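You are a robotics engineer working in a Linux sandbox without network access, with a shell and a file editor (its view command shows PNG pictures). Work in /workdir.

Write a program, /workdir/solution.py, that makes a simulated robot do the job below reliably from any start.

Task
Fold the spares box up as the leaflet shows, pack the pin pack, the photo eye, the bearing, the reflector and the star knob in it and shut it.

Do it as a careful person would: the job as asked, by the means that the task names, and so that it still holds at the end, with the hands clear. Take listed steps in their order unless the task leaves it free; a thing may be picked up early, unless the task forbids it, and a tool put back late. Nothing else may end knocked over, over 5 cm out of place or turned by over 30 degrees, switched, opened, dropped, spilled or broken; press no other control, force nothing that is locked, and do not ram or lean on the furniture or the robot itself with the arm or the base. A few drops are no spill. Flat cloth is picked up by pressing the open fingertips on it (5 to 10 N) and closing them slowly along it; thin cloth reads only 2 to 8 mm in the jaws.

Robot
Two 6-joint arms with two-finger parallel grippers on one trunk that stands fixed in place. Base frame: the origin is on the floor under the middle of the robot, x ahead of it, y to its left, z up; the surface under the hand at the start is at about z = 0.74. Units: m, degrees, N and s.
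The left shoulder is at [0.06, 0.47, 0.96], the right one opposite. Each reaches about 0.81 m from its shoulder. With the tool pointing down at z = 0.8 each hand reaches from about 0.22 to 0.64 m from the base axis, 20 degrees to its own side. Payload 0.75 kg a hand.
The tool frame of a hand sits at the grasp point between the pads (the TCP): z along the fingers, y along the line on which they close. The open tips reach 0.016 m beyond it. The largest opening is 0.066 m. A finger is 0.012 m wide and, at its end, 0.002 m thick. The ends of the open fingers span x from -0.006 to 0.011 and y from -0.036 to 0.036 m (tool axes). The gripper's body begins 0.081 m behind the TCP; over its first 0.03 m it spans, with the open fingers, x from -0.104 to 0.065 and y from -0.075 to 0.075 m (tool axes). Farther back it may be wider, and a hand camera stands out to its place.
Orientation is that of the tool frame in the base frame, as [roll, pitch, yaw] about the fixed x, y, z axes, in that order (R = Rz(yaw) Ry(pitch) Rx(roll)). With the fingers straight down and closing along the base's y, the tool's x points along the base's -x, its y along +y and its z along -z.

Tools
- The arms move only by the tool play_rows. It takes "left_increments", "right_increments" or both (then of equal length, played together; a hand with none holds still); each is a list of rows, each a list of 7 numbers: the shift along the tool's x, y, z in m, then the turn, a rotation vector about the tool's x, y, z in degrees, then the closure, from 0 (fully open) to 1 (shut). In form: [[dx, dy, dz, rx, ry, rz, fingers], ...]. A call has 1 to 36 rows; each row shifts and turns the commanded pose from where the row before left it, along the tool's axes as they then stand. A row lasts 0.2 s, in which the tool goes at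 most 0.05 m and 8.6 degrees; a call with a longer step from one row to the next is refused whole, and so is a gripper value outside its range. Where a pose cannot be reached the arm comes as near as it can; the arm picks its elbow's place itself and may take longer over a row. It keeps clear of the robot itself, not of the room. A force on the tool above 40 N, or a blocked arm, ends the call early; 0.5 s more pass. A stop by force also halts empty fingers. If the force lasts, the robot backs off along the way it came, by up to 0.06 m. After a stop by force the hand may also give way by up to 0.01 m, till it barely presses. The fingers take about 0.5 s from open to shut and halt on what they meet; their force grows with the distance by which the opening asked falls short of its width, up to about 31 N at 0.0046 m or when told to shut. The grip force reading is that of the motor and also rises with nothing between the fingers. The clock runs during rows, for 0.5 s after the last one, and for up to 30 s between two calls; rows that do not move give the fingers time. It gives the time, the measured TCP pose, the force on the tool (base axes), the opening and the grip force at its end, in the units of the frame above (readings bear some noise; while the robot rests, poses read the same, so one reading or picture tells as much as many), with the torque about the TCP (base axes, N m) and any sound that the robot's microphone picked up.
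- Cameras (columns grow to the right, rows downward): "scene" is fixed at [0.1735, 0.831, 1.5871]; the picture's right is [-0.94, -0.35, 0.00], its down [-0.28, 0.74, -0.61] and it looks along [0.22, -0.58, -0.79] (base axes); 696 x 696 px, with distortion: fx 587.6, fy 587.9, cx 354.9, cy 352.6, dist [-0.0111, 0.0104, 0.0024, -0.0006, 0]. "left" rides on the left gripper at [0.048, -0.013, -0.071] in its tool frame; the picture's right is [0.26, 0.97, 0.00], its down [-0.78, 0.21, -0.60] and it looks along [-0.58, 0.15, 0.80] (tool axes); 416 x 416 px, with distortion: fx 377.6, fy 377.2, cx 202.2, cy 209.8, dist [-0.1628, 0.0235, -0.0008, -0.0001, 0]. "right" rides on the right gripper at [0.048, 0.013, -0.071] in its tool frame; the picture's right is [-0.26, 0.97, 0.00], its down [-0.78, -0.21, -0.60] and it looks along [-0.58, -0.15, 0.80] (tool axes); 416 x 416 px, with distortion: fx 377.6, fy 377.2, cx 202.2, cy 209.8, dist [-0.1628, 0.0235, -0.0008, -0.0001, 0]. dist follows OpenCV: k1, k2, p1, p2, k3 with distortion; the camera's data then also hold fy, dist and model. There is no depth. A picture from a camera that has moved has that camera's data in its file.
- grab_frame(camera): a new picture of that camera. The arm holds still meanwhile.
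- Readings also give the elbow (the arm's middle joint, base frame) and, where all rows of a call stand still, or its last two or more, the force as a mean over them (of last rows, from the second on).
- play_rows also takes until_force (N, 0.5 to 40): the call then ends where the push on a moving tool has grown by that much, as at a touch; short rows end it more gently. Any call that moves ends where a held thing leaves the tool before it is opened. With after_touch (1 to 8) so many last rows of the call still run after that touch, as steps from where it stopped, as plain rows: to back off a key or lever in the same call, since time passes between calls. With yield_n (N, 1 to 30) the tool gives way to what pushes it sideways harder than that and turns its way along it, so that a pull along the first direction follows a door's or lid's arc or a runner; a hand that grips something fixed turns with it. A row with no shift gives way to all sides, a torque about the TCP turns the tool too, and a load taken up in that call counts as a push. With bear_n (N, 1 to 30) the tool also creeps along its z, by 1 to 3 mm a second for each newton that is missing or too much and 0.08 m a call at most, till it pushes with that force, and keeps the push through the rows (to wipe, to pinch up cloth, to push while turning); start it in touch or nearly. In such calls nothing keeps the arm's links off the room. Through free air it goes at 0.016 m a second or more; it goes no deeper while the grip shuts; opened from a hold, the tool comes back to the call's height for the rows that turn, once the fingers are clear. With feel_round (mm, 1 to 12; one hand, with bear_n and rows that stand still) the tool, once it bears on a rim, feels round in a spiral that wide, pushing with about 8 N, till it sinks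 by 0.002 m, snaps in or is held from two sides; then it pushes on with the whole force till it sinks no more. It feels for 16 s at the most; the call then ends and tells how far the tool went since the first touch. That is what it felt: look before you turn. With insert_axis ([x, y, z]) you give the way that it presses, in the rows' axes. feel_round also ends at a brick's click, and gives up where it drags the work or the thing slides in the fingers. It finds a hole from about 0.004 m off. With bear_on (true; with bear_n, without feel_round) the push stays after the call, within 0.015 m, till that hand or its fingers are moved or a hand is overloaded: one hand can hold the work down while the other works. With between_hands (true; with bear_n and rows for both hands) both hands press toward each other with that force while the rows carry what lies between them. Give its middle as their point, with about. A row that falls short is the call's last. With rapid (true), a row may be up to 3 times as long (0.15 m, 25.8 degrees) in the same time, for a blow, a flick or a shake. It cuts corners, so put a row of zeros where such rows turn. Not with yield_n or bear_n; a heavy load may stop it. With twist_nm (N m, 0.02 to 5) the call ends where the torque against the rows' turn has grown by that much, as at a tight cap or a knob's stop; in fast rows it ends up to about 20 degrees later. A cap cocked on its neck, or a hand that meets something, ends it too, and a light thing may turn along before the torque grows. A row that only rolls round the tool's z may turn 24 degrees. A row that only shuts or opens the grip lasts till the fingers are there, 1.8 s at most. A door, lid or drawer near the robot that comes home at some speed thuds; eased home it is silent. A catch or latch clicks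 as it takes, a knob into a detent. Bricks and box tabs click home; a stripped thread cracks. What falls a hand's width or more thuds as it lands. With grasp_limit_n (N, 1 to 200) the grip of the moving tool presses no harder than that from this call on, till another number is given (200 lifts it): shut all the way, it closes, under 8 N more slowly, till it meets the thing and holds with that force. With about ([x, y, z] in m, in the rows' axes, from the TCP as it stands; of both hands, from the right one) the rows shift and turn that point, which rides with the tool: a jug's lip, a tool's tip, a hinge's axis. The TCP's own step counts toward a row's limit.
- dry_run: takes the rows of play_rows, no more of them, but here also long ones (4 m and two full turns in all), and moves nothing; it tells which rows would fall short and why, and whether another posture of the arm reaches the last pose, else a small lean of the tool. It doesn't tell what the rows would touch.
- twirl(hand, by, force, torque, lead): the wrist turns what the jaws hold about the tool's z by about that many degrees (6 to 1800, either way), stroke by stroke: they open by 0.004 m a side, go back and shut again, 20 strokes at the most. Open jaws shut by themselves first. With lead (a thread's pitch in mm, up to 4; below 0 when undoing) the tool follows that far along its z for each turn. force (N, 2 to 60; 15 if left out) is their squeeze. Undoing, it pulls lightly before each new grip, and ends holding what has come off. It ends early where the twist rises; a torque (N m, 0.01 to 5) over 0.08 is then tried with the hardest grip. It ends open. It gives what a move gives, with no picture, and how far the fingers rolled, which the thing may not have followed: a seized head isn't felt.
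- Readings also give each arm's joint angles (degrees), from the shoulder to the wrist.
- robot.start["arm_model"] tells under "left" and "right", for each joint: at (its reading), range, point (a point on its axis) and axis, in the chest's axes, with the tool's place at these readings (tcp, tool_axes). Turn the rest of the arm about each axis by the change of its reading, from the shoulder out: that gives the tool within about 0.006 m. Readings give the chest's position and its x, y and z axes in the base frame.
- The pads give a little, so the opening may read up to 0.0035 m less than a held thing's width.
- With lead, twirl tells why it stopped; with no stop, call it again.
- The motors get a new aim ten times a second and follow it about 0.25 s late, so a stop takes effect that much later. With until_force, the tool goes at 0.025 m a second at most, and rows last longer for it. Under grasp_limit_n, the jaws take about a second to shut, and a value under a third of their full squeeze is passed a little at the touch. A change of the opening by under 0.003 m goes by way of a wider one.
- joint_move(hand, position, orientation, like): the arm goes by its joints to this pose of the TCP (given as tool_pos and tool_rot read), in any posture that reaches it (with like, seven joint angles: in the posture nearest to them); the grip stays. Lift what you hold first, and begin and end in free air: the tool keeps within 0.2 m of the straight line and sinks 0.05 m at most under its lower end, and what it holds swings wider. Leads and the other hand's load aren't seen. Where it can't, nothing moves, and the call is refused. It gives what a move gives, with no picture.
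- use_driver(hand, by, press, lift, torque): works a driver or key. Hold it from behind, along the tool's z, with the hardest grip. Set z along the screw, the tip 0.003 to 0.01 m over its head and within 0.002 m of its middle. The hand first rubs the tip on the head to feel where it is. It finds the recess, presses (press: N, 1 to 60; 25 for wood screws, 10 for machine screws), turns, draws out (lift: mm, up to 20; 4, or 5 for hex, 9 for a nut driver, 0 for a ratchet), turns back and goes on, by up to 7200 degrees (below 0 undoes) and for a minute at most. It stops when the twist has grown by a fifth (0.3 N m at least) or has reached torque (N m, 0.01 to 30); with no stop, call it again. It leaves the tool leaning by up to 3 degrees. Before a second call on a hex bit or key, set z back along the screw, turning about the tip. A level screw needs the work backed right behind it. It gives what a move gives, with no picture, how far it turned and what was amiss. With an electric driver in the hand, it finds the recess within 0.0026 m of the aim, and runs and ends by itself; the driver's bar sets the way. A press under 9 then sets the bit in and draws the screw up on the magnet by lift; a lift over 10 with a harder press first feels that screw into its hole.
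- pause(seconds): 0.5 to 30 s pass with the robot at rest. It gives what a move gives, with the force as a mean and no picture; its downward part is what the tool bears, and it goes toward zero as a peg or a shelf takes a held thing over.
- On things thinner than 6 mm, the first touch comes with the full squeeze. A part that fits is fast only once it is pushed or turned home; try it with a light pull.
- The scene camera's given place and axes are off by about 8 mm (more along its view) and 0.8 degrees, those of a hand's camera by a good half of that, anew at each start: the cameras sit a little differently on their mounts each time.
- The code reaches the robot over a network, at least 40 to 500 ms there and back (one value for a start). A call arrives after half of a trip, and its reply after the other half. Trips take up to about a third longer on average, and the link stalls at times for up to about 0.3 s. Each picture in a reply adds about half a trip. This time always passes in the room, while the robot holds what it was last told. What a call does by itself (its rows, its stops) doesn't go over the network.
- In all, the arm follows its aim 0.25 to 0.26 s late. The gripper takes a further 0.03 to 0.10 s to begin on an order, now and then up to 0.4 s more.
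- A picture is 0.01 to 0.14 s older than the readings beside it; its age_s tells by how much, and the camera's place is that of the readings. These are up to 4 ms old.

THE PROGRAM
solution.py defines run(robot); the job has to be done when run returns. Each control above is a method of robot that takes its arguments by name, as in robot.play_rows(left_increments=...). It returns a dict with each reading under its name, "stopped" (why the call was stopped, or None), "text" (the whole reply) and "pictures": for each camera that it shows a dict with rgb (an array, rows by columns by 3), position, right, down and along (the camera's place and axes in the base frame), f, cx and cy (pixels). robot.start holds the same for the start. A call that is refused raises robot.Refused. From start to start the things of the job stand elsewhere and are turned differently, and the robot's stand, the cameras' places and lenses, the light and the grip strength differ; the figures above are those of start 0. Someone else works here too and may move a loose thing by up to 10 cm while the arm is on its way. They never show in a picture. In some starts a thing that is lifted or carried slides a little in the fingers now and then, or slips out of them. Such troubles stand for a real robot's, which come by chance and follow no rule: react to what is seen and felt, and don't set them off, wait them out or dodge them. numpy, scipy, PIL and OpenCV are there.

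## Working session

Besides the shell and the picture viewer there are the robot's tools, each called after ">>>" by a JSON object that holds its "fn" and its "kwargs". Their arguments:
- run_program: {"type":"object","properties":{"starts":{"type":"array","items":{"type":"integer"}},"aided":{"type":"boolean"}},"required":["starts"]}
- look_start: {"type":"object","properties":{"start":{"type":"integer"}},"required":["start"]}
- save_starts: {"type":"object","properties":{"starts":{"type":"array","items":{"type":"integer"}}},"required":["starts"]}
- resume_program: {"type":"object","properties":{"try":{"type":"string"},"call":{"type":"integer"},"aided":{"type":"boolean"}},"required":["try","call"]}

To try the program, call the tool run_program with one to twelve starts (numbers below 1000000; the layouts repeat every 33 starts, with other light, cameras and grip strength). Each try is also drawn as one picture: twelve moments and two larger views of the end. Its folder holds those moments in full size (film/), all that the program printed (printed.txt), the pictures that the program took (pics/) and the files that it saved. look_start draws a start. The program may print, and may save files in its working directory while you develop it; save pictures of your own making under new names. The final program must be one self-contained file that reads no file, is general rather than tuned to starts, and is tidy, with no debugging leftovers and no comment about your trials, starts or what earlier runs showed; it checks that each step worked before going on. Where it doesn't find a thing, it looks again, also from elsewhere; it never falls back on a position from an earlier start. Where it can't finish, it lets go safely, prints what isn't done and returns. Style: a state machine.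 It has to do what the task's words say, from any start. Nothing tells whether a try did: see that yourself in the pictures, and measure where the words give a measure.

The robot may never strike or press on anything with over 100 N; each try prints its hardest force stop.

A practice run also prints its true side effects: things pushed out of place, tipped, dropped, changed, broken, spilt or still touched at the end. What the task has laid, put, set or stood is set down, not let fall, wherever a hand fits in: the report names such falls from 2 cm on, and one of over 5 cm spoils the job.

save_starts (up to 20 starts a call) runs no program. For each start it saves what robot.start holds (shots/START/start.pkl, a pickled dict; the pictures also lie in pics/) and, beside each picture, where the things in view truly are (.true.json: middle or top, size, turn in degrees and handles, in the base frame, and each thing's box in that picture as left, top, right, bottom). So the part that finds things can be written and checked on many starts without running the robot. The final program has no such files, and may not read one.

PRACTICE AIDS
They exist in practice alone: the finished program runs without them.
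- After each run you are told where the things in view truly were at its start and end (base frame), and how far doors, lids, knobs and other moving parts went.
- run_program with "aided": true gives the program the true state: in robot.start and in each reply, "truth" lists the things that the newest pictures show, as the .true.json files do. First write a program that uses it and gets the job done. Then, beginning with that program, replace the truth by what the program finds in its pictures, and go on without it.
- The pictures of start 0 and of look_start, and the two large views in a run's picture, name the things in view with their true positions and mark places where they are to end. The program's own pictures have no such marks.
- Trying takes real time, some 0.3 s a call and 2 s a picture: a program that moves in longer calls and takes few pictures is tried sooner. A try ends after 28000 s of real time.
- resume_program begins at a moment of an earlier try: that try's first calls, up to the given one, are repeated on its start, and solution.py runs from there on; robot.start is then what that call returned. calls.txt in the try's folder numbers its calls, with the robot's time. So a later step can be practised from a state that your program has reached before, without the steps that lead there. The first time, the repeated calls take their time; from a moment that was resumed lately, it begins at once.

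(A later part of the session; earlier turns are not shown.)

```bash
cd /workdir; cat lib/a_geo.py lib/b_box.py lib/c_see.py
```

```text
import copy

import cv2
import numpy as np
from scipy.spatial.transform import Rotation

# Lengths are in millimetres and angles in degrees; heights count from the table top.
TABLE_HEIGHT = 740.0
X, Y, Z = np.eye(3)


# ---------------------------------------------------------------- geometry

def vec(*values):
    return np.array(values, float)


def unit(v):
    return np.asarray(v, float) / np.linalg.norm(v)


def rot(v):
    """The rotation matrix of a rotation vector."""
    return cv2.Rodrigues(np.radians(np.asarray(v, float)))[0]


def rotvec(R):
    return Rotation.from_matrix(R).as_rotvec(degrees=True)


def heading(a):
    return vec(np.cos(np.radians(a)), np.sin(np.radians(a)), 0)


def bearing(v):
    return np.degrees(np.arctan2(v[1], v[0]))


def wrap(a, period=360):
    return (a + period / 2) % period - period / 2


def sin(a):
    return np.sin(np.radians(a))


def cos(a):
    return np.cos(np.radians(a))


def from_metres(p):
    return np.array(p, float) * 1000 - TABLE_HEIGHT * Z


def to_metres(p):
    return [float(v) for v in (p + TABLE_HEIGHT * Z) / 1000]


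def tool(yaw, lean=0, towards=0):
    """Fingers down with the hand camera looking towards the heading yaw; the tips then swing by lean towards a heading."""
    return rot(-lean * heading(towards + 90)) @ rot(yaw * Z) @ np.diag([-1., 1, -1])


# ---------------------------------------------------------------- arm kinematics (poses are those of the fingertips)

HANDS = ('left', 'right')
MIRROR = {'left': -1, 'right': 1}
SHOULDER = {'left': vec(60, 470, 220), 'right': vec(60, -470, 220)}
UPPER_ARM, FOREARM, HAND_LENGTH, BEND = 305.9, 300.0, 215.7, 11.31
TIP_BEYOND_TCP = 16.0


def chain(hand, q):
    """Points on the six joint axes, the axes, and the pose of the fingertips."""
    m = MIRROR[hand]
    waist = rot(m * q[0] * Z)
    fore = waist @ rot((q[1] + q[2]) * Y)
    rolled = fore @ rot(m * q[3] * Z)
    R = rolled @ rot(q[4] * Y) @ rot(m * q[5] * Z)
    elbow = SHOULDER[hand] + UPPER_ARM * (waist @ rot((q[1] + BEND) * Y))[:, 2]
    wrist = elbow + FOREARM * fore[:, 2]
    points = np.array([SHOULDER[hand], SHOULDER[hand], elbow, wrist, wrist, wrist])
    axes = np.array([m * Z, waist[:, 1], waist[:, 1], m * fore[:, 2], rolled[:, 1], m * R[:, 2]])
    return points, axes, wrist + HAND_LENGTH * R[:, 2], R


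def forward(hand, q):
    return chain(hand, q)[2:]


def jacobian(hand, q):
    """Shift of the tips (mm) and turn of the hand (degrees) for one degree of each joint."""
    points, axes, p, _ = chain(hand, q)
    return np.radians(np.cross(axes, p - points)).T, axes.T


def inverse(hand, p, R):
    """The six joint angles of a pose, or None beyond the arm's length."""
    m = MIRROR[hand]
    w = p - HAND_LENGTH * R[:, 2] - SHOULDER[hand]
    d = np.linalg.norm(w)
    if d > UPPER_ARM + FOREARM - 0.1:
        return None
    slope = np.degrees(np.arccos(w[2] / d))
    a = slope - np.degrees(np.arccos((UPPER_ARM ** 2 + d * d - FOREARM ** 2) / (2 * UPPER_ARM * d)))
    b = slope + np.degrees(np.arccos((FOREARM ** 2 + d * d - UPPER_ARM ** 2) / (2 * FOREARM * d)))
    M = (rot(bearing(w) * Z) @ rot(b * Y)).T @ R
    return vec(m * bearing(w), a - BEND, b - a + BEND, m * bearing(M[:, 2]),
               np.degrees(np.arccos(np.clip(M[2, 2], -1, 1))), m * bearing([-M[2, 0], M[2, 1]]))


def room(hand, p, R):
    """How many degrees a pose leaves before the nearest joint limit or straight joint (below 0: out of reach)."""
    q = inverse(hand, p, R)
    if q is None:
        return -np.linalg.norm(p - HAND_LENGTH * R[:, 2] - SHOULDER[hand]) + UPPER_ARM + FOREARM - 10
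    return min((q - vec(-175, -104, 20, -175, 6, -175)).min(), (vec(175, 70, 178, 175, 126, 175) - q).min())


# ---------------------------------------------------------------- the box

CARD = 3.0


def both_ways(half):
    """An outline from its half on the +x side."""
    return half + [(-x, y) for x, y in reversed(half)]


def box_panels():
    """Each panel of the flat blank: its parent, a point of its crease, the way out from the crease, its outline.

    The base is centred on the origin and +y points to the lid. Names end in + or - by their side of the x axis.
    """
    panels = {
        'base': (None, (0, 0), (0, 0), both_ways([(86.5, -79), (86.5, 79)])),
        'front': ('base', (0, -79), (0, -1), both_ways([(87.2, -126.3), (87.2, -84), (86, -79)])),
        'top': ('front', (0, -124), (0, -1), both_ways([(83.3, -131), (83.3, -124)])),
        'inner': ('top', (0, -131), (0, -1), both_ways([(80.2, -175), (83.5, -131)])),
        'back': ('base', (0, 79), (0, 1), both_ways([(85.7, 79), (85.7, 124)])),
        'lid': ('back', (0, 124), (0, 1), both_ways([(82.5, 124), (82.5, 272.5)])),
        'flap': ('lid', (0, 272.5), (0, 1), both_ways([(77, 272.5), (65.5, 310)])),
    }
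    paired = {
        'side': ('base', (86.5, 0), (1, 0), [(86.5, -76), (131.5, -76), (131.5, 76), (86.5, 76)]),
        'front ear': ('side', (109, -76), (0, -1), [(88.5, -136), (119.5, -136), (129.5, -115), (129.5, -76), (88.5, -76)]),
        'back ear': ('side', (109, 76), (0, 1), [(88.5, 76), (129.5, 76), (129.5, 109), (119, 129), (88.5, 129)]),
        'wing': ('lid', (82.5, 200), (1, 0), [(82.5, 130), (94, 135), (103, 145), (119, 172), (119, 252), (82.5, 267)]),
    }
    for sign, mark in ((1, '+'), (-1, '-')):
        for name, (parent, at, out, outline) in paired.items():
            panels[name + mark] = (parent + mark if parent in paired else parent, (sign * at[0], at[1]),
                                   (sign * out[0], out[1]), [(sign * x, y) for x, y in outline][::sign])
    return panels


PANELS = box_panels()
NAMES = list(PANELS)
CREASES = NAMES[1:]


def carried_by(name):
    """The creases between the base and a panel."""
    return [] if name == 'base' else [name] + carried_by(PANELS[name][0])


class Box:
    """Where the box stands (p: the middle of the base's underside, R: its axes) and how far each crease is folded."""

    def __init__(self, p, R, fold=None):
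        self.p, self.R = np.array(p, float), np.array(R, float)
        self.fold = {**dict.fromkeys(CREASES, 0.0), **(fold or {})}

    def but(self, fold=None):
        return Box(self.p, self.R, {**self.fold, **(fold or {})})

    @property
    def yaw(self):
        return bearing(self.R[:, 0])

    def at(self, x, y, z=0):
        return self.p + self.R @ vec(x, y, z)

    def local(self, point):
        return (point - self.p) @ self.R

    def frames(self):
        """For each panel the turn and shift that take the flat blank's middle plane to its place."""
        frames = {'base': (self.R, self.at(0, 0, CARD / 2))}
        for name in CREASES:
            parent, at, out, _ = PANELS[name]
            R, t = frames[parent]
            turn = rot(self.fold[name] * vec(out[1], -out[0], 0))
            at = vec(*at, 0)
            frames[name] = R @ turn, t + R @ (at - turn @ at)
        return frames

    def on(self, name, x, y, z=0):
        """A point of the flat blank (z from its middle plane) as it now lies with its panel."""
        R, t = self.frames()[name]
        return t + R @ vec(x, y, z)


# ---------------------------------------------------------------- pictures

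def sample(image, uv):
    uv = np.asarray(uv, np.float32)
    flat = uv.reshape(len(uv), -1, 2)
    return cv2.remap(image, flat[..., 0], flat[..., 1], cv2.INTER_LINEAR, borderMode=cv2.BORDER_REPLICATE).reshape(
        uv.shape[:-1] + image.shape[2:])


def disc(radius):
    return cv2.getStructuringElement(cv2.MORPH_ELLIPSE, (2 * radius + 1,) * 2)


class View:
    """A picture freed of distortion, with its camera's place p and axes R (columns: right, down, along)."""

    def __init__(self, camera, picture):
        self.camera = camera
        self.focal = vec(picture['f'], picture.get('fy', picture['f']))
        self.centre = vec(picture['cx'], picture['cy'])
        K = np.array([[self.focal[0], 0, self.centre[0]], [0, self.focal[1], self.centre[1]], [0, 0, 1]])
        self.rgb = cv2.undistort(np.ascontiguousarray(picture['rgb']), K, np.array(picture.get('dist', [0] * 5), float))
        self.size = len(self.rgb)
        u, _, vt = np.linalg.svd(np.array([picture['right'], picture['down'], picture['along']]).T)
        self.p, self.R = from_metres(picture['position']), u @ vt
        self.soft = cv2.GaussianBlur(self.rgb.astype(np.float32), (0, 0), 0.7)
        red, blue = self.soft[..., 0], self.soft[..., 2]
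        self.tan = (red - blue) / (red + blue + 120)
        dark = ((self.soft.max(2) < 75) & (self.tan < 0.08)).astype(np.uint8)
        thick = 2 if camera == 'scene' else 5
        self.hidden = cv2.dilate(cv2.morphologyEx(dark, cv2.MORPH_OPEN, disc(thick)), disc(thick)).astype(np.float32)

    def project(self, points):
        local = (np.asarray(points) - self.p) @ self.R
        return local[..., :2] / np.maximum(local[..., 2:], 1) * self.focal + self.centre

    def rays(self, uv):
        plane = (np.asarray(uv, float) - self.centre) / self.focal
        return np.concatenate([plane, np.ones_like(plane[..., :1])], -1) @ self.R.T

    def at_height(self, uv, z):
        rays = self.rays(uv)
        return self.p + rays * ((z - self.p[2]) / rays[..., 2:])

    def inside(self, uv, margin=0):
        return np.all((uv > margin) & (uv < self.size - 1 - margin), -1)


# ---------------------------------------------------------------- fitting the box to pictures

TABS = [[(s * 32, -178.5), (s * 61.5, -178.5), (s * 64, -175), (s * 30, -175)][::s] for s in (1, -1)]
SLOTS = [[(s * 29, -75.3), (s * 29, -71.3), (s * 64.7, -71.3), (s * 64.7, -75.3)][::s] for s in (1, -1)]
SHEETS = [(name, PANELS[name][3]) for name in NAMES] + [('inner', tab) for tab in TABS]


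def sides_of(outline):
    """Starting corners, directions, lengths and outward normals of an anticlockwise outline."""
    corners = np.array(outline, float)
    along = np.roll(corners, -1, 0) - corners
    length = np.linalg.norm(along, axis=1)
    along /= length[:, None]
    return corners, along, length, along[:, ::-1] * (1, -1)


def within(outline, xy, margin=0.0):
    corners, _, _, out = sides_of(outline)
    return np.all(xy @ out.T - (corners * out).sum(1) < margin, -1)


def rim_points(spacing=3.0):
    """Points along all panel borders in the flat blank: panel, place, outward normal and whether it is a cut edge."""
    rows = []
    for name, outline in SHEETS + [('base', slot) for slot in SLOTS]:
        for corner, along, length, out in zip(*sides_of(outline)):
            count = int((length - 2) / spacing + 1)
            for t in (np.arange(count) + 0.5) / count * (length - 2) + 1:
                rows.append((NAMES.index(name), *(corner + t * along), *out))
    rows = np.array(rows)
    beyond = rows[:, 1:3] + 0.5 * rows[:, 3:5]
    joined = np.any([within(outline, beyond) for _, outline in SHEETS], 0)
    cut = ~joined | np.any([within(slot[::-1], beyond) for slot in SLOTS], 0)
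    return rows[:, 0].astype(int), np.c_[rows[:, 1:3], 0 * cut], np.c_[rows[:, 3:5], 0 * cut], cut


RIM_PANEL, RIM_POINT, RIM_OUT, RIM_CUT = rim_points()
CARRIES = np.array([[crease in carried_by(name) for crease in CREASES] for name in NAMES])


def card_depth(frames, view, uv):
    """How far along each pixel's ray the first card face lies, and that face's panel (-1 for none)."""
    rays = view.rays(uv)
    depth, panel = np.full(len(uv), np.inf), np.full(len(uv), -1)
    for name, outline in SHEETS:
        R, t = frames[name]
        eye, way = (view.p - t) @ R, rays @ R
        reach = (np.sign(eye[2]) * CARD / 2 - eye[2]) / (way[:, 2] + 1e-9)
        xy = eye[:2] + way[:, :2] * reach[:, None]
        hit = (reach > 0) & (reach < depth) & within(outline, xy, 0.01)
        if name == 'base':
            hit &= ~np.any([within(slot[::-1], xy) for slot in SLOTS], 0)
        depth[hit], panel[hit] = reach[hit], NAMES.index(name)
    return depth, panel


def visible_rim(box, view):
    """The rim points at which this view should show tan card ending: place, pixel, outward pixel normal, panel."""
    frames = box.frames()
    R = np.array([frames[name][0] for name in NAMES])[RIM_PANEL]
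    t = np.array([frames[name][1] for name in NAMES])[RIM_PANEL]
    middle, out, normal = t + np.einsum('nij,nj->ni', R, RIM_POINT), np.einsum('nij,nj->ni', R, RIM_OUT), R[:, :, 2]
    face = normal * np.sign(((view.p - middle) * normal).sum(1))[:, None]
    points = middle + face * CARD / 2
    uv = view.project(points)
    depth = (points - view.p) @ view.R[:, 2]
    along = view.project(points + np.cross(normal, out)) - uv
    across = along[:, ::-1] * (1, -1) / (np.linalg.norm(along, axis=1)[:, None] + 1e-9)
    spread = ((view.project(points + out) - uv) * across).sum(1)
    across *= np.sign(spread)[:, None]
    dark_width = ((view.project(points - face * CARD) - uv) * across).sum(1)
    keep = view.inside(uv, 3) & (depth > 30) & (np.abs(spread) > 0.08)
    points, uv, across, panel, depth = points[keep], uv[keep], across[keep], RIM_PANEL[keep], depth[keep]
    dark = (RIM_CUT & (dark_width > 1.5))[keep]
    seen = (card_depth(frames, view, uv - 0.5 * across)[1] == panel) & (card_depth(frames, view, uv - 2.5 * across)[1] >= 0)
    behind = card_depth(frames, view, uv + 1.5 * across)[0]
    clear = np.isinf(behind) & np.isinf(card_depth(frames, view, uv + 0.5 * across)[0])
    keep = seen & (clear | (dark & (behind > depth + 1.5)))
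    return points[keep], uv[keep], across[keep], panel[keep]


def find_borders(view, uv, across, reach):
    """For each expected border the offset at which the card really ends; also whether it was found or is hidden."""
    reach = np.broadcast_to(reach, len(uv))[:, None]
    steps = np.arange(-np.ceil(reach.max()) - 1.5, reach.max() + 1.6, 0.5)
    line = uv[:, None] + steps[:, None] * across[:, None]
    tan = sample(view.tan, line)
    drop = tan[:, :-4] - tan[:, 4:]
    steps, line = steps[2:-2], line[:, 2:-2]
    peak = (drop[:, 1:-1] >= drop[:, :-2]) & (drop[:, 1:-1] > drop[:, 2:]) & (drop[:, 1:-1] > 0.035)
    peak &= (sample(view.hidden, line[:, 1:-1]) < 0.5) & view.inside(line[:, 1:-1], 2) & (np.abs(steps[1:-1]) <= reach)
    score = peak * np.minimum(drop[:, 1:-1], 0.1) * np.exp(-(steps[1:-1] / reach) ** 2 * 2)
    best = score.argmax(1) + 1
    a, b, c = (drop[np.arange(len(uv)), best + k] for k in (-1, 0, 1))
    offset = steps[best] + 0.25 * (a - c) / np.minimum(a - 2 * b + c, -1e-6)
    return offset, score.max(1) > 0, sample(view.hidden, uv) > 0.5


def pixel_slopes(view, points, across):
    """Pixels along each normal for one millimetre of each point's shift."""
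    local = (points - view.p) @ view.R
    weighted = across * view.focal
    return np.c_[weighted, -(weighted * local[:, :2]).sum(1) / local[:, 2]] / local[:, 2:] @ view.R.T


def rigid_columns(slopes, points, pivot):
    return np.c_[slopes, np.radians(np.cross(points - pivot, slopes))]
```

```bash
cd /workdir; cat lib/d_est.py lib/e_arm.py
```

```text
# ---------------------------------------------------------------- what is known of the arms, the cameras and the box

OFFSET = {'left': slice(0, 6), 'right': slice(18, 24)}
PLAY = {'left': slice(6, 12), 'right': slice(24, 30)}
MOUNT = {'left': slice(12, 18), 'right': slice(30, 36), 'scene': slice(36, 42)}
STAND, FOLDS = slice(42, 48), slice(48, 62)
OFFSET_SPREAD, PLAY_SPREAD = vec(0.8, 0.4, 0.5, 2.5, 1.5, 2), vec(0.08, 0.08, 0.1, 0.25, 0.25, 0.2)


def read_pose(readings, hand):
    R = Rotation.from_euler('xyz', readings[hand + '_tool_rot'], degrees=True).as_matrix()
    return from_metres(readings[hand + '_tool_pos']) + TIP_BEYOND_TCP * R[:, 2], R


class Belief:
    """A Kalman filter over the joints' offsets and play, the cameras' mounts, the box's place and its creases."""

    def __init__(self, start):
        arm = np.r_[OFFSET_SPREAD, PLAY_SPREAD, 4, 4, 4, 0.4, 0.4, 0.4]
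        self.x = np.zeros(FOLDS.stop)
        self.P = np.diag(np.r_[arm, arm, 7, 7, 9, 0.7, 0.7, 0.7, 10, 10, 0.1, 0.05, 0.05, 3, np.full(len(CREASES), 0.2)] ** 2)
        self.level = np.eye(3)
        self.seat = {}
        for hand in HANDS:
            p, R = read_pose(start, hand)
            view = View(hand, start['pictures'][hand])
            self.seat[hand] = (view.p - p) @ R, R.T @ view.R

    def copy(self):
        twin = copy.copy(self)
        twin.x, twin.P = self.x.copy(), self.P.copy()
        return twin

    @property
    def box(self):
        stand = self.x[STAND]
        return Box(stand[:3], rot(stand[3:] * (1, 1, 0)) @ rot(stand[5] * Z), dict(zip(CREASES, self.x[FOLDS])))

    def offsets(self, hand):
        return self.x[OFFSET[hand]] + self.x[PLAY[hand]]

    def reset(self, where, mean, spread):
        self.x[where] = mean
        self.P[where, :] = self.P[:, where] = 0
        index = np.arange(len(self.x))[where]
        self.P[index, index] = np.square(spread)

    def expect_box(self, p=None, yaw=None, shift=5.0, turn=2.0, tilt=0.3):
        """The box may have moved: take it to stand about here, on the table."""
        p = self.box.p if p is None else p
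        yaw = self.x[STAND][5] if yaw is None else yaw
        self.reset(STAND, [p[0], p[1], 0, 0, 0, yaw], [shift, shift, 0.1 + tilt, tilt, tilt, turn])

    def expect_fold(self, name, angle=None, spread=5.0):
        index = FOLDS.start + CREASES.index(name)
        self.reset(index, self.x[index] if angle is None else angle, spread)

    def adopt(self, view):
        """Notes the joint readings behind a new picture."""
        view.given = view.p, view.R
        if view.camera in HANDS:
            at, axes = self.seat[view.camera]
            R = view.R @ axes.T
            view.joints = inverse(view.camera, view.p - R @ at, R)
            self.reset(PLAY[view.camera], 0, PLAY_SPREAD)
        self.place(view)
        return view

    def place(self, view):
        """Puts a view's camera where it is believed to have been."""
        mount = self.x[MOUNT[view.camera]]
        if view.camera == 'scene':
            view.p, view.R = view.given[0] + mount[:3], rot(mount[3:]) @ view.given[1]
        else:
            at, axes = self.seat[view.camera]
            view.chain = chain(view.camera, view.joints + self.offsets(view.camera))
            p, R = view.chain[2:]
            view.p, view.R = p + R @ (at + mount[:3]), R @ rot(mount[3:]) @ axes

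    def camera_columns(self, view, points, slopes, on_hand=False):
        """How the state moves fixed points (or points that ride on the hand) across a picture."""
        J = np.zeros((len(points), len(self.x)))
        mount = -rigid_columns(slopes, points, view.p)
        if view.camera in HANDS:
            pivots, axes, _, R = view.chain
            mount = np.c_[mount[:, :3] @ R, mount[:, 3:] @ R]
            if not on_hand:
                turns = np.radians(np.cross(points[:, None] - pivots, slopes[:, None]))
                J[:, OFFSET[view.camera]] = J[:, PLAY[view.camera]] = -(turns * axes).sum(2)
        J[:, MOUNT[view.camera]] = mount
        return J

    def rim_columns(self, view, points, across, panel):
        box = self.box
        slopes = pixel_slopes(view, points, across)
        J = self.camera_columns(view, points, slopes)
        J[:, STAND] = rigid_columns(slopes, points, box.p)
        frames = box.frames()
        for k, name in enumerate(CREASES):
            (R, t), (_, at, out, _) = frames[name], PANELS[name]
            turn = np.radians(np.cross(points - t - R @ vec(*at, 0), slopes)) @ R @ vec(out[1], -out[0], 0)
            J[:, FOLDS.start + k] = turn * CARRIES[panel, k]
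        return J

    def observe(self, J, miss, spread):
        gain = self.P @ J.T @ np.linalg.inv(J @ self.P @ J.T + np.eye(len(J)) * spread ** 2)
        self.x += gain @ miss
        self.P -= gain @ J @ self.P

    def fit_fingertips(self, view, opening):
        """Finds the camera's shift on its mount from the corners of the open fingertips; tells whether they were seen."""
        p, R = view.chain[2:]
        m = -MIRROR[view.camera]
        corners = np.array([p + R @ vec(7.5, side * m * (opening / 2 + 1), 0) for side in (-1, 1)])
        window = np.stack(np.meshgrid(*[np.arange(-55, 55, 0.5)] * 2), -1)
        misses = []
        for uv, way in zip(view.project(corners), (unit((0.8 * m, -0.6)), unit((-0.15 * m, -1)))):
            light = sample(view.soft.sum(2), window + uv)
            _, labels, stats, _ = cv2.connectedComponentsWithStats((light < np.percentile(light, [3, 60]).mean()).astype(np.uint8))
            finger = window[labels == 1 + stats[1:, cv2.CC_STAT_AREA].argmax()]
            misses.append(finger[finger @ way > (finger @ way).max() - 0.4].mean(0))
        points, across = np.repeat(corners, 2, 0), np.tile(np.eye(2), (2, 1))
        J = self.camera_columns(view, points, pixel_slopes(view, points, across), on_hand=True)
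        miss = np.ravel(misses)
        if miss @ np.linalg.solve(J @ self.P @ J.T + np.eye(4) * 4, miss) > 22:
            return False
        self.observe(J, miss, 2.0)
        self.place(view)
        return True

    def fit(self, views, widest=40):
        """Fits the box's borders to the views; gives the counts of border points that match and that do not."""
        prior, weight = self.x.copy(), np.linalg.inv(self.P)
        for limit in [r for r in (40, 30, 20, 14, 9, 6, 4) if r <= widest] + [3, 3]:
            rows, misses, scales, tried = [], [], [], 0
            for view in views:
                self.place(view)
                points, uv, across, panel = visible_rim(self.box, view)
                if len(points) == 0:
                    continue
                J = self.rim_columns(view, points, across, panel)
                doubt = np.sqrt(np.einsum('ij,jk,ik->i', J, self.P, J))
                reach = np.clip(2.5 * doubt, 3, limit)
                offset, found, hidden = find_borders(view, uv, across, reach)
                tried += (found | ~hidden).sum()
                rows.append(J[found]), misses.append(offset[found]), scales.append(np.maximum(reach[found] / 5, 0.7))
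            if not rows:
                return 0, 0
            J, miss, scale = np.concatenate(rows), np.concatenate(misses), np.concatenate(scales)
            step = np.zeros(len(prior))
            for soften in (3, 2, 1, 1):
                w = 1 / (1 + ((miss - J @ step) / (soften * scale)) ** 2) / (3 * scale) ** 2
                H = J.T @ (J * w[:, None]) + weight
                step = np.linalg.solve(H, J.T @ (w * miss) - weight @ (self.x - prior))
            self.x += step
        self.P = np.linalg.inv(H)
        self.surprise = (self.x - prior) @ weight @ (self.x - prior)
        for view in views:
            self.place(view)
        matched = int((np.abs(miss - J @ step) < 1.5).sum())
        return matched, int(tried - matched)


# ---------------------------------------------------------------- moving the arms

WIDEST = 66.0
JOINT_GIVE = vec(0.73, 0.22, 0.25, 1.05, 0.7, 4.0)  # degrees for each newton metre


class Trouble(Exception):
    """A step cannot be done as planned."""


def trailing(q, way):
    """How far each joint's aim must lead for the joint to rest at q after moving the given way (-1 to 1)."""
    upper, fore = sin(q[1] + BEND), sin(q[1] + q[2])
    high = vec(0.3, -0.3 - 0.3 * upper, 0.05, 0.25, 0.2, 0.3)
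    low = vec(-0.28, -0.39 - 1.25 * upper - 0.79 * fore, -0.85, -0.05, -0.05, -0.25)
    return (high + low) / 2 + way * (high - low) / 2


def to(p=None, R=None, gap=None, push=None):
    """A waypoint: place and axes of the fingertips, gap between them, force to exert. None keeps what was before."""
    return p, R, gap, None if push is None else np.zeros(3) + push


class Arm:
    """Turns true fingertip poses into rows, allowing for the joints' offsets, friction and give."""

    def __init__(self, rig, hand):
        self.rig, self.hand = rig, hand
        self.way, self.push = np.zeros(6), np.zeros(3)
        self.gap = min(self.opening, WIDEST)
        self.settle()

    @property
    def joints(self):
        return inverse(self.hand, *read_pose(self.rig.readings, self.hand))

    @property
    def pose(self):
        return forward(self.hand, self.joints + self.rig.belief.offsets(self.hand))

    @property
    def opening(self):
        return self.rig.readings[self.hand + '_opening'] * 1000

    @property
    def squeeze(self):
        return self.rig.readings[self.hand + '_finger_force']

    @property
    def force(self):
        return np.array(self.rig.readings[self.hand + '_contact_force'])

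    def settle(self):
        """In free air: takes the arm's aim to be the one that leaves it where it now rests."""
        self.goal = self.joints
        self.aim = forward(self.hand, self.goal + trailing(self.goal, self.way))
        self.p, self.R = self.pose

    def halt(self):
        """After a stop the robot aims where it stands."""
        self.goal, self.aim, self.push = self.joints, read_pose(self.rig.readings, self.hand), np.zeros(3)
        self.p, self.R = self.pose

    def solve(self, p, R, push=None):
        q = inverse(self.hand, p, R)
        if room(self.hand, p, R) < 0:
            raise Trouble(f'the {self.hand} hand cannot reach {p.round()} {q}')
        if push is not None:
            q = q + JOINT_GIVE * (np.degrees(jacobian(self.hand, q)[0]).T @ push / 1000)
        return q - self.rig.belief.offsets(self.hand)

    def steps(self, waypoints, stride, turn):
        p, R, gap, push = self.p, self.R, self.gap, self.push
        steps = []
        for waypoint in waypoints:
            p1, R1, gap1, push1 = (old if new is None else new for old, new in zip((p, R, gap, push), waypoint))
            swing = rotvec(R.T @ R1)
            need = max(np.linalg.norm(p1 - p) / stride, np.linalg.norm(swing) / turn, np.linalg.norm(push1 - push) / 4)
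            count = max(1, int(np.ceil(need - 1e-6)))
            steps += [(p + (p1 - p) * t, R @ rot(swing * t), gap + (gap1 - gap) * t, push + (push1 - push) * t)
                      for t in np.arange(1, count + 1) / count]
            p, R, gap, push = p1, R1, gap1, push1
        return steps

    def row(self, step):
        q = self.solve(step[0], step[1], step[3])
        self.way = np.clip(self.way + (q - self.goal) / 0.08, -1, 1)
        p, R = forward(self.hand, q + trailing(q, self.way))
        p0, R0 = self.aim
        shift = (p - TIP_BEYOND_TCP * R[:, 2] - p0 + TIP_BEYOND_TCP * R0[:, 2]) @ R0
        turn = rotvec(R0.T @ R)
        shift, turn = shift * min(1, 49.5 / (np.linalg.norm(shift) + 1e-9)), turn * min(1, 8.5 / (np.linalg.norm(turn) + 1e-9))
        R = R0 @ rot(turn)
        self.goal, self.aim = q, (p0 + R0 @ shift + TIP_BEYOND_TCP * (R - R0)[:, 2], R)
        self.p, self.R, self.gap, self.push = step
        return [float(v) for v in (*shift / 1000, *turn, np.clip(1 - self.gap / WIDEST, 0, 1))]


class Rig:
    """The robot: both arms, the cameras and the belief that ties them to the box."""

    def __init__(self, robot):
        self.robot, self.readings = robot, robot.start
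        self.belief = Belief(robot.start)
        self.arm = {hand: Arm(self, hand) for hand in HANDS}

    def move(self, stride=25.0, turn=6.0, free=False, **moves):
        """Leads the named hands through their waypoints together; tells whether they went all the way."""
        options = {key: moves.pop(key) for key in list(moves) if key not in HANDS}
        paths = {hand: self.arm[hand].steps(waypoints, stride, turn) for hand, waypoints in moves.items()}
        length = max(map(len, paths.values()))
        for hand, path in paths.items():
            path += [path[-1]] * (length - len(path))
            for step in path:
                self.arm[hand].solve(*step[:2])
        for first in range(0, length, 36):
            rows = {hand + '_increments': [self.arm[hand].row(step) for step in path[first:first + 36]]
                    for hand, path in paths.items()}
            self.readings = self.robot.play_rows(**rows, **options)
            if self.readings['stopped'] or 'out of reach' in self.readings['text']:
                for hand in paths:
                    self.arm[hand].halt()
                return False
        if free:
            for hand in paths:
                self.arm[hand].settle()
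        return True

    def swing(self, hand, p, R):
        """A move by the joints through free air."""
        arm = self.arm[hand]
        q = arm.solve(p, R)
        aim = forward(hand, q + trailing(q, 0))
        self.readings = self.robot.joint_move(
            hand=hand, position=to_metres(aim[0] - TIP_BEYOND_TCP * aim[1][:, 2]),
            orientation=Rotation.from_matrix(aim[1]).as_euler('xyz', degrees=True).tolist(), like=np.insert(q, 2, 0).tolist())
        arm.goal, arm.aim, arm.p, arm.R, arm.way, arm.push = q, aim, p, R, np.zeros(6), np.zeros(3)

    def picture(self, camera):
        return self.belief.adopt(View(camera, self.robot.grab_frame(camera=camera)['pictures'][camera]))
```

```bash
cd /workdir; cat lib/f_fold.py lib/x_dev.py dev/e12.py; cat tmp/ld.py tmp/mont.py
```

```text
# ---------------------------------------------------------------- folding a flap that lies on the table, with one hand

class Crease:
    """The upright plane across a crease whose parent panel lies on the table: u points outwards, z up.

    The inner finger stands on the parent and the outer finger works the flap. Roll swings the tips outwards.
    """

    def __init__(self, box, hand, name, along):
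        parent, at, out, outline = PANELS[name]
        self.length = (np.subtract(outline, at) @ out).max()
        R, t = box.frames()[parent]
        self.origin = (t + R @ (vec(*at, 0) + along * vec(-out[1], out[0], 0))) * (1, 1, 0)
        self.heading = bearing(R @ vec(*out, 0))
        facing = bearing(self.origin - SHOULDER[hand])
        self.side = 1 if abs(wrap(self.heading - 90 - facing)) < 90 else -1

    def point(self, u, z):
        return self.origin + u * heading(self.heading) + z * Z

    def axes(self, roll):
        return tool(self.heading - 90 * self.side, roll, self.heading)

    def inner(self, u, z, roll, width, gap=None, push=None):
        """The waypoint that puts the inner finger's tip at (u, z)."""
        tip = self.point(u + width / 2 * cos(roll), z + width / 2 * sin(roll))
        return to(tip, self.axes(roll), width if gap is None else gap, push)

    def outer(self, u, z, roll, width, push=None):
        return self.inner(u - width * cos(roll), z - width * sin(roll), roll, width, None, push)

    def width_for(self, inside, fold, roll):
        """The gap at which the outer finger's face meets the flap's edge."""
        return (inside + self.length * cos(fold)) * cos(roll) + (self.length * sin(fold) - CARD / 2) * sin(roll) + CARD / 2


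import pickle
np.set_printoptions(precision=1,suppress=True,linewidth=200)
TN={'left side':'side-','right side':'side+','left front ear':'front ear-','right front ear':'front ear+','left back ear':'back ear-','right back ear':'back ear+','front wall':'front','wall top':'top','inner wall':'inner','back wall':'back','lid':'lid','left lid wing':'wing-','right lid wing':'wing+','lid flap':'flap'}
class Spy:
    def __init__(s,robot): s.r=robot; s.start=robot.start; s.Refused=robot.Refused; s.log=[]; s.last=robot.start; s.tag=''; s.fold={}; s.box=None; s.n=0; s.note(robot.start); s.belief=None
    def note(s,r):
        s.seen={}
        for t in r.get('truth',[]):
            if t['name']=='spares box': s.box=t
            elif t['name'][11:] in TN: s.seen[TN[t['name'][11:]]]=t['now']
        s.fold.update(s.seen)
    def __getattr__(s,name):
        def call(**kw):
            r=getattr(s.r,name)(**kw); s.n+=1
            if name=='grab_frame':
                s.note(r); c=kw['camera']
                s.log.append(dict(tag=s.tag,cam=c,pic=r['pictures'][c],n=s.n,last={k:v for k,v in s.last.items() if k not in('pictures','text','truth')},truth={t['name']:t for t in r.get('truth',[])},belief=(s.belief.x.copy(),s.belief.P.copy(),s.belief.seat) if s.belief else None))
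            else:
                s.last=r
                for l in r['text'].split('\n'):
                    if not l.startswith(('time:','left_','right_','chest','stops so')) and 'joints allow' not in l: print(f'  MSG#{s.n}',l[:200])
            return r
        return call
def tell(g,tag,cam='scene',hands=()):
    s=g.robot; s.tag=tag; v=g.picture(cam); b=s.box
    t=''.join(f" | {h[0]} p{g.belief.box.local(g.arm[h].pose[0])} o{g.arm[h].opening:.1f} f{g.arm[h].squeeze:.0f} F{g.arm[h].force.round().astype(int)}" for h in hands)
    print(f"#{s.n} {tag}: {[round(c*1000) for c in b['centre']]} y{b['yaw']:.0f} t{b['tilt']}",' '.join(f'{k}={a:.1f}' for k,a in s.seen.items() if abs(a)>1)+t)
    return v
def truebox(g):
    b=g.robot.box; return Box(np.r_[from_metres(b['centre'])[:2],0],rot(b['yaw']*Z),g.robot.fold)
def calibrate(g,hands=HANDS):
    B=g.belief; t=truebox(g); B.expect_box(t.p,t.yaw,1,0.5,0.05)
    for h in hands:
        az=bearing(t.p-SHOULDER[h]); first=True
        for dy,z,yw in ((-20,170,0),(-80,110,80),(-80,110,-80)):
            p=t.at(0,dy,z); R=tool(az+yw,15,az)
            g.swing(h,p,R); v=g.picture(h)
            if first: ok=B.fit_fingertips(v,66)
            best=None
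            for d in ([(0,0),(3,0),(-3,0),(0,2),(0,-2)] if first else [(0,0)]):
                c=B.copy(); c.x[OFFSET[h]][3:5]+=d; m=c.fit([v])
                if best is None or m[0]-m[1]>best[0][0]-best[0][1]: best=(m,c)
                if m[0]>5*m[1]: break
            B.x,B.P=best[1].x,best[1].P; first=False
            print('cal',h,ok,best[0],B.x[OFFSET[h]],B.x[MOUNT[h]][:3])
        g.swing(h,vec(330,-MIRROR[h]*330,230),tool(180))
def check(g,name,**extra):
    g.readings=g.robot.pause(seconds=0.5); s=g.robot; B=g.belief
    st=dict(n=s.n,B=dict(B.__dict__),arms={h:{k:v for k,v in a.__dict__.items() if k!='rig'} for h,a in g.arm.items()},fold=s.fold,box=s.box,extra=extra)
    pickle.dump(st,open(f'ck_{name}.pkl','wb')); print(f'CHECK {name} at call {s.n}')
def run(robot):
    spy=Spy(robot)
    if RESUME:
        import base64; st=pickle.loads(base64.b64decode(RESUME))
        g=Rig.__new__(Rig); g.robot=spy; g.readings=robot.start; g.belief=Belief.__new__(Belief); g.belief.__dict__=st['B']; g.arm={}
        for h,d in st['arms'].items(): a=g.arm[h]=Arm.__new__(Arm); a.__dict__=d; a.rig=g
        spy.fold,spy.box,spy.n=st['fold'],st['box'],st['n']; g.extra=st['extra']
    else: g=Rig(spy)
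    spy.belief=g.belief
    try: main(g)
    finally: pickle.dump(spy.log,open('log.pkl','wb'))
def look(g,h,shift=3,turn=1):
    g.belief.expect_box(shift=shift,turn=turn); g.robot.tag='look'; v=g.picture(h)
    for k,a in g.robot.fold.items(): g.belief.expect_fold(k,a,0.5)
    return g.belief.fit([v])
LEVEL=-2.8
def approach(g,h,name,along,inside):
    a=g.arm[h]; fold=g.robot.fold[name]; c=Crease(g.belief.box,h,name,along); top=c.length*sin(min(fold,90))
    w=c.inner(-inside,top+50,LEVEL,66)
    if np.linalg.norm(a.p-w[0])>60 or np.linalg.norm(rotvec(a.R.T@w[1]))>50: g.swing(h,*w[:2])
    g.move(**{h:[w]},free=True); look(g,h,10,3); c=Crease(g.belief.box,h,name,along)
    g.move(**{h:[c.inner(-inside,top+14,LEVEL,66)]},free=True); m=look(g,h)
    return Crease(g.belief.box,h,name,along)
def lift(g,h,name,along,N=10.5):
    a=g.arm[h]; L=Crease(g.belief.box,h,name,along).length; inside=62.5-L
    c=approach(g,h,name,along,inside); press=-22*Z
    g.move(**{h:[c.inner(-inside,6,LEVEL,66)]}); g.move(**{h:[c.inner(-inside,3,LEVEL,66),to(push=press)]},stride=4)
    g.move(**{h:[to(gap=0),to(),to(),to()]},grasp_limit_n=N); w=a.opening; tell(g,f'{name} shut',h,[h])
    g.move(**{h:[c.inner(-inside+(66-w)/2,3,r,w-r/6,0) for r in (4,12,24,36)]},turn=2); tell(g,f'{name} rolled',h,[h])
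    g.move(**{h:[c.inner(-inside,3,24,64,66),c.inner(-inside,3,10,66,66,0),c.inner(-inside,50,0,66)]},free=True); tell(g,'released',h)
def bend(g,h,name,along,flat=False,hold=0):
    a=g.arm[h]; fold=g.robot.fold[name]; L=Crease(g.belief.box,h,name,along).length
    inside=min(59-L*cos(fold),40); c=approach(g,h,name,along,inside); press=-15*Z
    g.move(**{h:[c.inner(-inside,6,0,66)]}); g.move(**{h:[c.inner(-inside,3,0,66),to(push=press)]},stride=4)
    fs=np.linspace(fold,130,14); rs=np.interp(fs,[fold,130],[0,44]) if fold>50 else np.interp(fs,[fold,60,90,130],[0,17,33,44])
    path=[c.inner(-inside,3,r,min(66,c.width_for(inside,f,r))) for f,r in zip(fs,rs)]
    for k in (0,5,10):
        g.move(**{h:path[k:k+5]},turn=3,grasp_limit_n=200); tell(g,f'{name} to {fs[min(k+4,13)]:.0f}',h,[h])
    if flat:
        w=a.gap; u,z=-inside+w*cos(44),3+w*sin(44); r=np.hypot(u,z-1.5); print('r',r,'w',w)
        arc=lambda f,push: c.outer(r*cos(f)+1.5*sin(f),1.5+r*sin(f)-1.5*cos(f),np.interp(f,[132,172],[44,0]),w,push)
        g.move(**{h:[arc(f,press) for f in (140,148,156,164,172)]+[to(push=-24*Z)]},turn=4); tell(g,'flat',h,[h])
        if hold: g.readings=g.robot.pause(seconds=hold)
        g.move(**{h:[c.outer(r*cos(f)+1.5,3+r*sin(f),0,w,0) for f in (160,140,120,100,85)]+[c.outer(12,70,0,w+20)]},stride=8,free=True)
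    else:
        g.move(**{h:[c.inner(-inside,3,30,c.width_for(inside,100,30)),c.inner(-inside,3,10,60,None,0),c.inner(-inside,70,0,66)]},free=True)
    tell(g,'released',h)
def main(g):
    for name in ('side+','side-'):
        lift(g,'left',name,0); bend(g,'left',name,0); bend(g,'left',name,0,True); check(g,name)
import pickle,glob,sys,time
for f in sorted(glob.glob('/workdir/lib/[a-w]_*.py')): exec(compile(open(f).read(),f,'exec'))
np.set_printoptions(precision=1,suppress=True,linewidth=200)
from PIL import Image
sys.path.insert(0,'/workdir/tmp')
from mont import mont
def draw(view,box,scale=2):
    im=cv2.resize(view.rgb,None,fx=scale,fy=scale,interpolation=cv2.INTER_CUBIC)
    P,uv,n,pa=visible_rim(box,view)
    for a in uv: cv2.circle(im,tuple(np.round((a+.5)*scale-.5).astype(int)),1,(255,0,255),-1)
    return im
def readpose(last,h):
    R=Rotation.from_euler('xyz',last[h+'_tool_rot'],degrees=True).as_matrix(); return from_metres(last[h+'_tool_pos'])+16*R[:,2],R
def fitcam(view,box,sp=8,sr=4,reaches=(40,40,30,20,20,12,8,5,3,3)):
    tot=np.zeros(6); W=np.diag(1/np.r_[[sp]*3,[sr]*3]**2); piv=view.p+view.R[:,2]*95
    for r in reaches:
        P,uv,n,pa=visible_rim(box,view)
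        if len(P)<5: return 0,0,np.eye(6)*99
        off,ok,hid=find_borders(view,uv,n,r)
        J=-rigid_columns(pixel_slopes(view,P,n),P,piv); d=np.zeros(6)
        for k in range(4):
            s=max(r/5,.6); w=ok/(1+((off-J@d)/s)**2)/s**2/4
            H=J.T@(J*w[:,None])+W; d=np.linalg.solve(H,J.T@(w*off)-W@tot)
        tot+=d; D=rot(d[3:]); view.p=piv+d[:3]+D@(view.p-piv); view.R=D@view.R; piv=piv+d[:3]
    good=ok&(abs(off)<1.2)
    return good.sum(),good.sum()/max(1,(~hid).sum()),np.linalg.inv(H)
import pickle,sys,numpy as np
from PIL import Image, ImageDraw
def mont(ims,labels,cols=4,size=416,out='/workdir/tmp/a.png'):
    rows=(len(ims)+cols-1)//cols
    o=Image.new('RGB',(size*min(cols,len(ims)),size*rows))
    for i,(a,l) in enumerate(zip(ims,labels)):
        a=Image.fromarray(a).resize((size,size),Image.LANCZOS); ImageDraw.Draw(a).text((4,4),l,fill=(255,255,0),font_size=15); o.paste(a,(size*(i%cols),size*(i//cols)))
    o.save(out)
if __name__=='__main__':
    L=pickle.load(open(sys.argv[1]+'/log.pkl','rb')); cams=sys.argv[2].split(','); cols=int(sys.argv[3]) if len(sys.argv)>3 else 4
    size=int(sys.argv[4]) if len(sys.argv)>4 else 400
    S=[(i,e) for i,e in enumerate(L) if e['cam'] in cams or str(i) in cams]
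    if len(sys.argv)>5:
        x,y,w=map(int,sys.argv[5].split(','))
        cut=lambda e: e['pic']['rgb'][y:y+w,x:x+w] if e['cam']=='scene' else e['pic']['rgb']
    else: cut=lambda e: e['pic']['rgb']
    mont([cut(e) for i,e in S],[f"{i} {e['cam'][0]} {e['tag']}" for i,e in S],cols,size)
```

```bash
cd /workdir; cat runs/027_start24/printed.txt | head -80; ls runs/027_start24; python tmp/mont.py runs/027_start24 left 6 260
```

```text
#139 side+ shut: [411, 241, 741] y2 t0 side+=11.6 inner=6.7 side-=13.7 | l p[104.5   0.5   2.6] o55.1 f10 F[ 0  0 25]
#141 side+ rolled: [402, 242, 741] y2 t0 side+=48.9 inner=6.7 side-=13.7 | l p[95.4  2.1 17.4] o41.1 f9 F[ 6 -2 12]
#143 released: [394, 245, 741] y0 t0 side+=22.7 inner=6.7 side-=13.7
#151 side+ to 56: [391, 246, 741] y0 t0 side+=34.5 inner=6.7 side-=13.7 | l p[96.7  2.1 11.3] o53.0 f3 F[ 9 -4  9]
#153 side+ to 97: [379, 248, 741] y0 t0 side+=40.1 front=1.1 inner=6.7 side-=13.7 | l p[89.7  3.3 18.1] o38.8 f9 F[ 6  0 13]
#155 side+ to 130: [379, 248, 741] y0 t0 side+=51.1 inner=6.7 side-=13.7 | l p[87.4  3.5 22.7] o33.5 f33 F[-1  6 32]
#157 released: [370, 250, 742] y-2 t0 side+=17.7 inner=6.7 side-=13.7
#165 side+ to 52: [370, 251, 756] y-3 t10 side+=9.6 back=2.6 front=1.2 inner=6.7 | l p[97.7  0.7 11. ] o50.8 f0 F[ 9 -4  9]
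#167 side+ to 95: [371, 251, 755] y-2 t9 side+=9.3 back=2.5 front=1.3 inner=6.7 side-=13.7 | l p[87.3  1.1 14.9] o34.3 f0 F[2 1 9]
#169 side+ to 130: [373, 250, 755] y-1 t9 side+=9.0 back=2.4 front=1.3 inner=6.7 side-=13.7 | l p[80.   1.9  9.4] o13.8 f0 F[ 2  0 20]
r 13.130789702870205 w 15.200172595590024
#171 flat: [364, 256, 755] y-4 t9 side+=8.9 back=2.3 front=1.3 inner=6.7 side-=13.7 | l p[74.   2.5  4.1] o14.5 f0 F[10 -4 22]
#173 released: [371, 253, 742] y-4 t0 side+=17.5 inner=6.7 side-=13.7
CHECK side+ at call 174
  MSG#182 stopped in row 1 (left hand): the force on the tool passed its limit at 41 N (the readings are from after the stop); the commanded pose is now the measured one
#183 side- shut: [373, 253, 745] y-3 t2 side-=2.4 inner=6.7 side+=17.6 | l p[-105.6   -0.4    4.4] o58.0 f0 F[0 0 4]
#185 side- rolled: [376, 253, 741] y-3 t0 side-=10.0 inner=6.7 side+=17.6 | l p[-89.3  -3.4  23.8] o0.0 f20 F[-7  3  2]
#187 released: [378, 253, 741] y-3 t0 side-=10.0 inner=6.7 side+=17.7
#195 side- to 47: [378, 252, 741] y-3 t0 side-=8.8 inner=6.7 side+=17.7 | l p[-97.8   0.2   9.3] o51.2 f0 F[-9  4 22]
#197 side- to 93: [377, 252, 741] y-3 t0 side-=8.8 side+=17.7 inner=6.7 | l p[-88.1  -0.1  14.3] o36.6 f0 F[-11   4  25]
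#199 side- to 130: [375, 252, 741] y-3 t0 side-=8.8 side+=17.7 inner=6.7 | l p[-79.3  -0.3   8.4] o11.4 f0 F[-11   5  24]
#201 released: [383, 251, 741] y-3 t0 side-=8.9 inner=6.7 side+=17.8
#209 side- to 46: [382, 251, 741] y-3 t0 side-=8.6 side+=17.8 inner=6.7 | l p[-98.3  -0.6   9.5] o51.3 f0 F[-8  4 21]
#211 side- to 93: [382, 251, 741] y-3 t0 side-=8.7 side+=17.8 inner=6.7 | l p[-89.4  -1.1  14.7] o38.6 f0 F[-11   6  25]
#213 side- to 130: [380, 251, 741] y-3 t0 side-=8.7 side+=17.8 inner=6.7 | l p[-79.3  -1.1   7.9] o11.1 f0 F[-11   6  24]
r 12.104811165968332 w 14.05755361644567
#215 flat: [386, 250, 741] y-3 t0 side-=8.7 side+=17.9 inner=6.7 | l p[-75.2  -1.2   3.6] o12.8 f0 F[-2 -1 35]
#217 released: [388, 249, 741] y-3 t0 side-=8.7 side+=17.9 inner=6.7
CHECK side- at call 218
calls.txt
ck_side+.pkl
ck_side-.pkl
film
film.png
log.pkl
pics
printed.txt
solution.py
```

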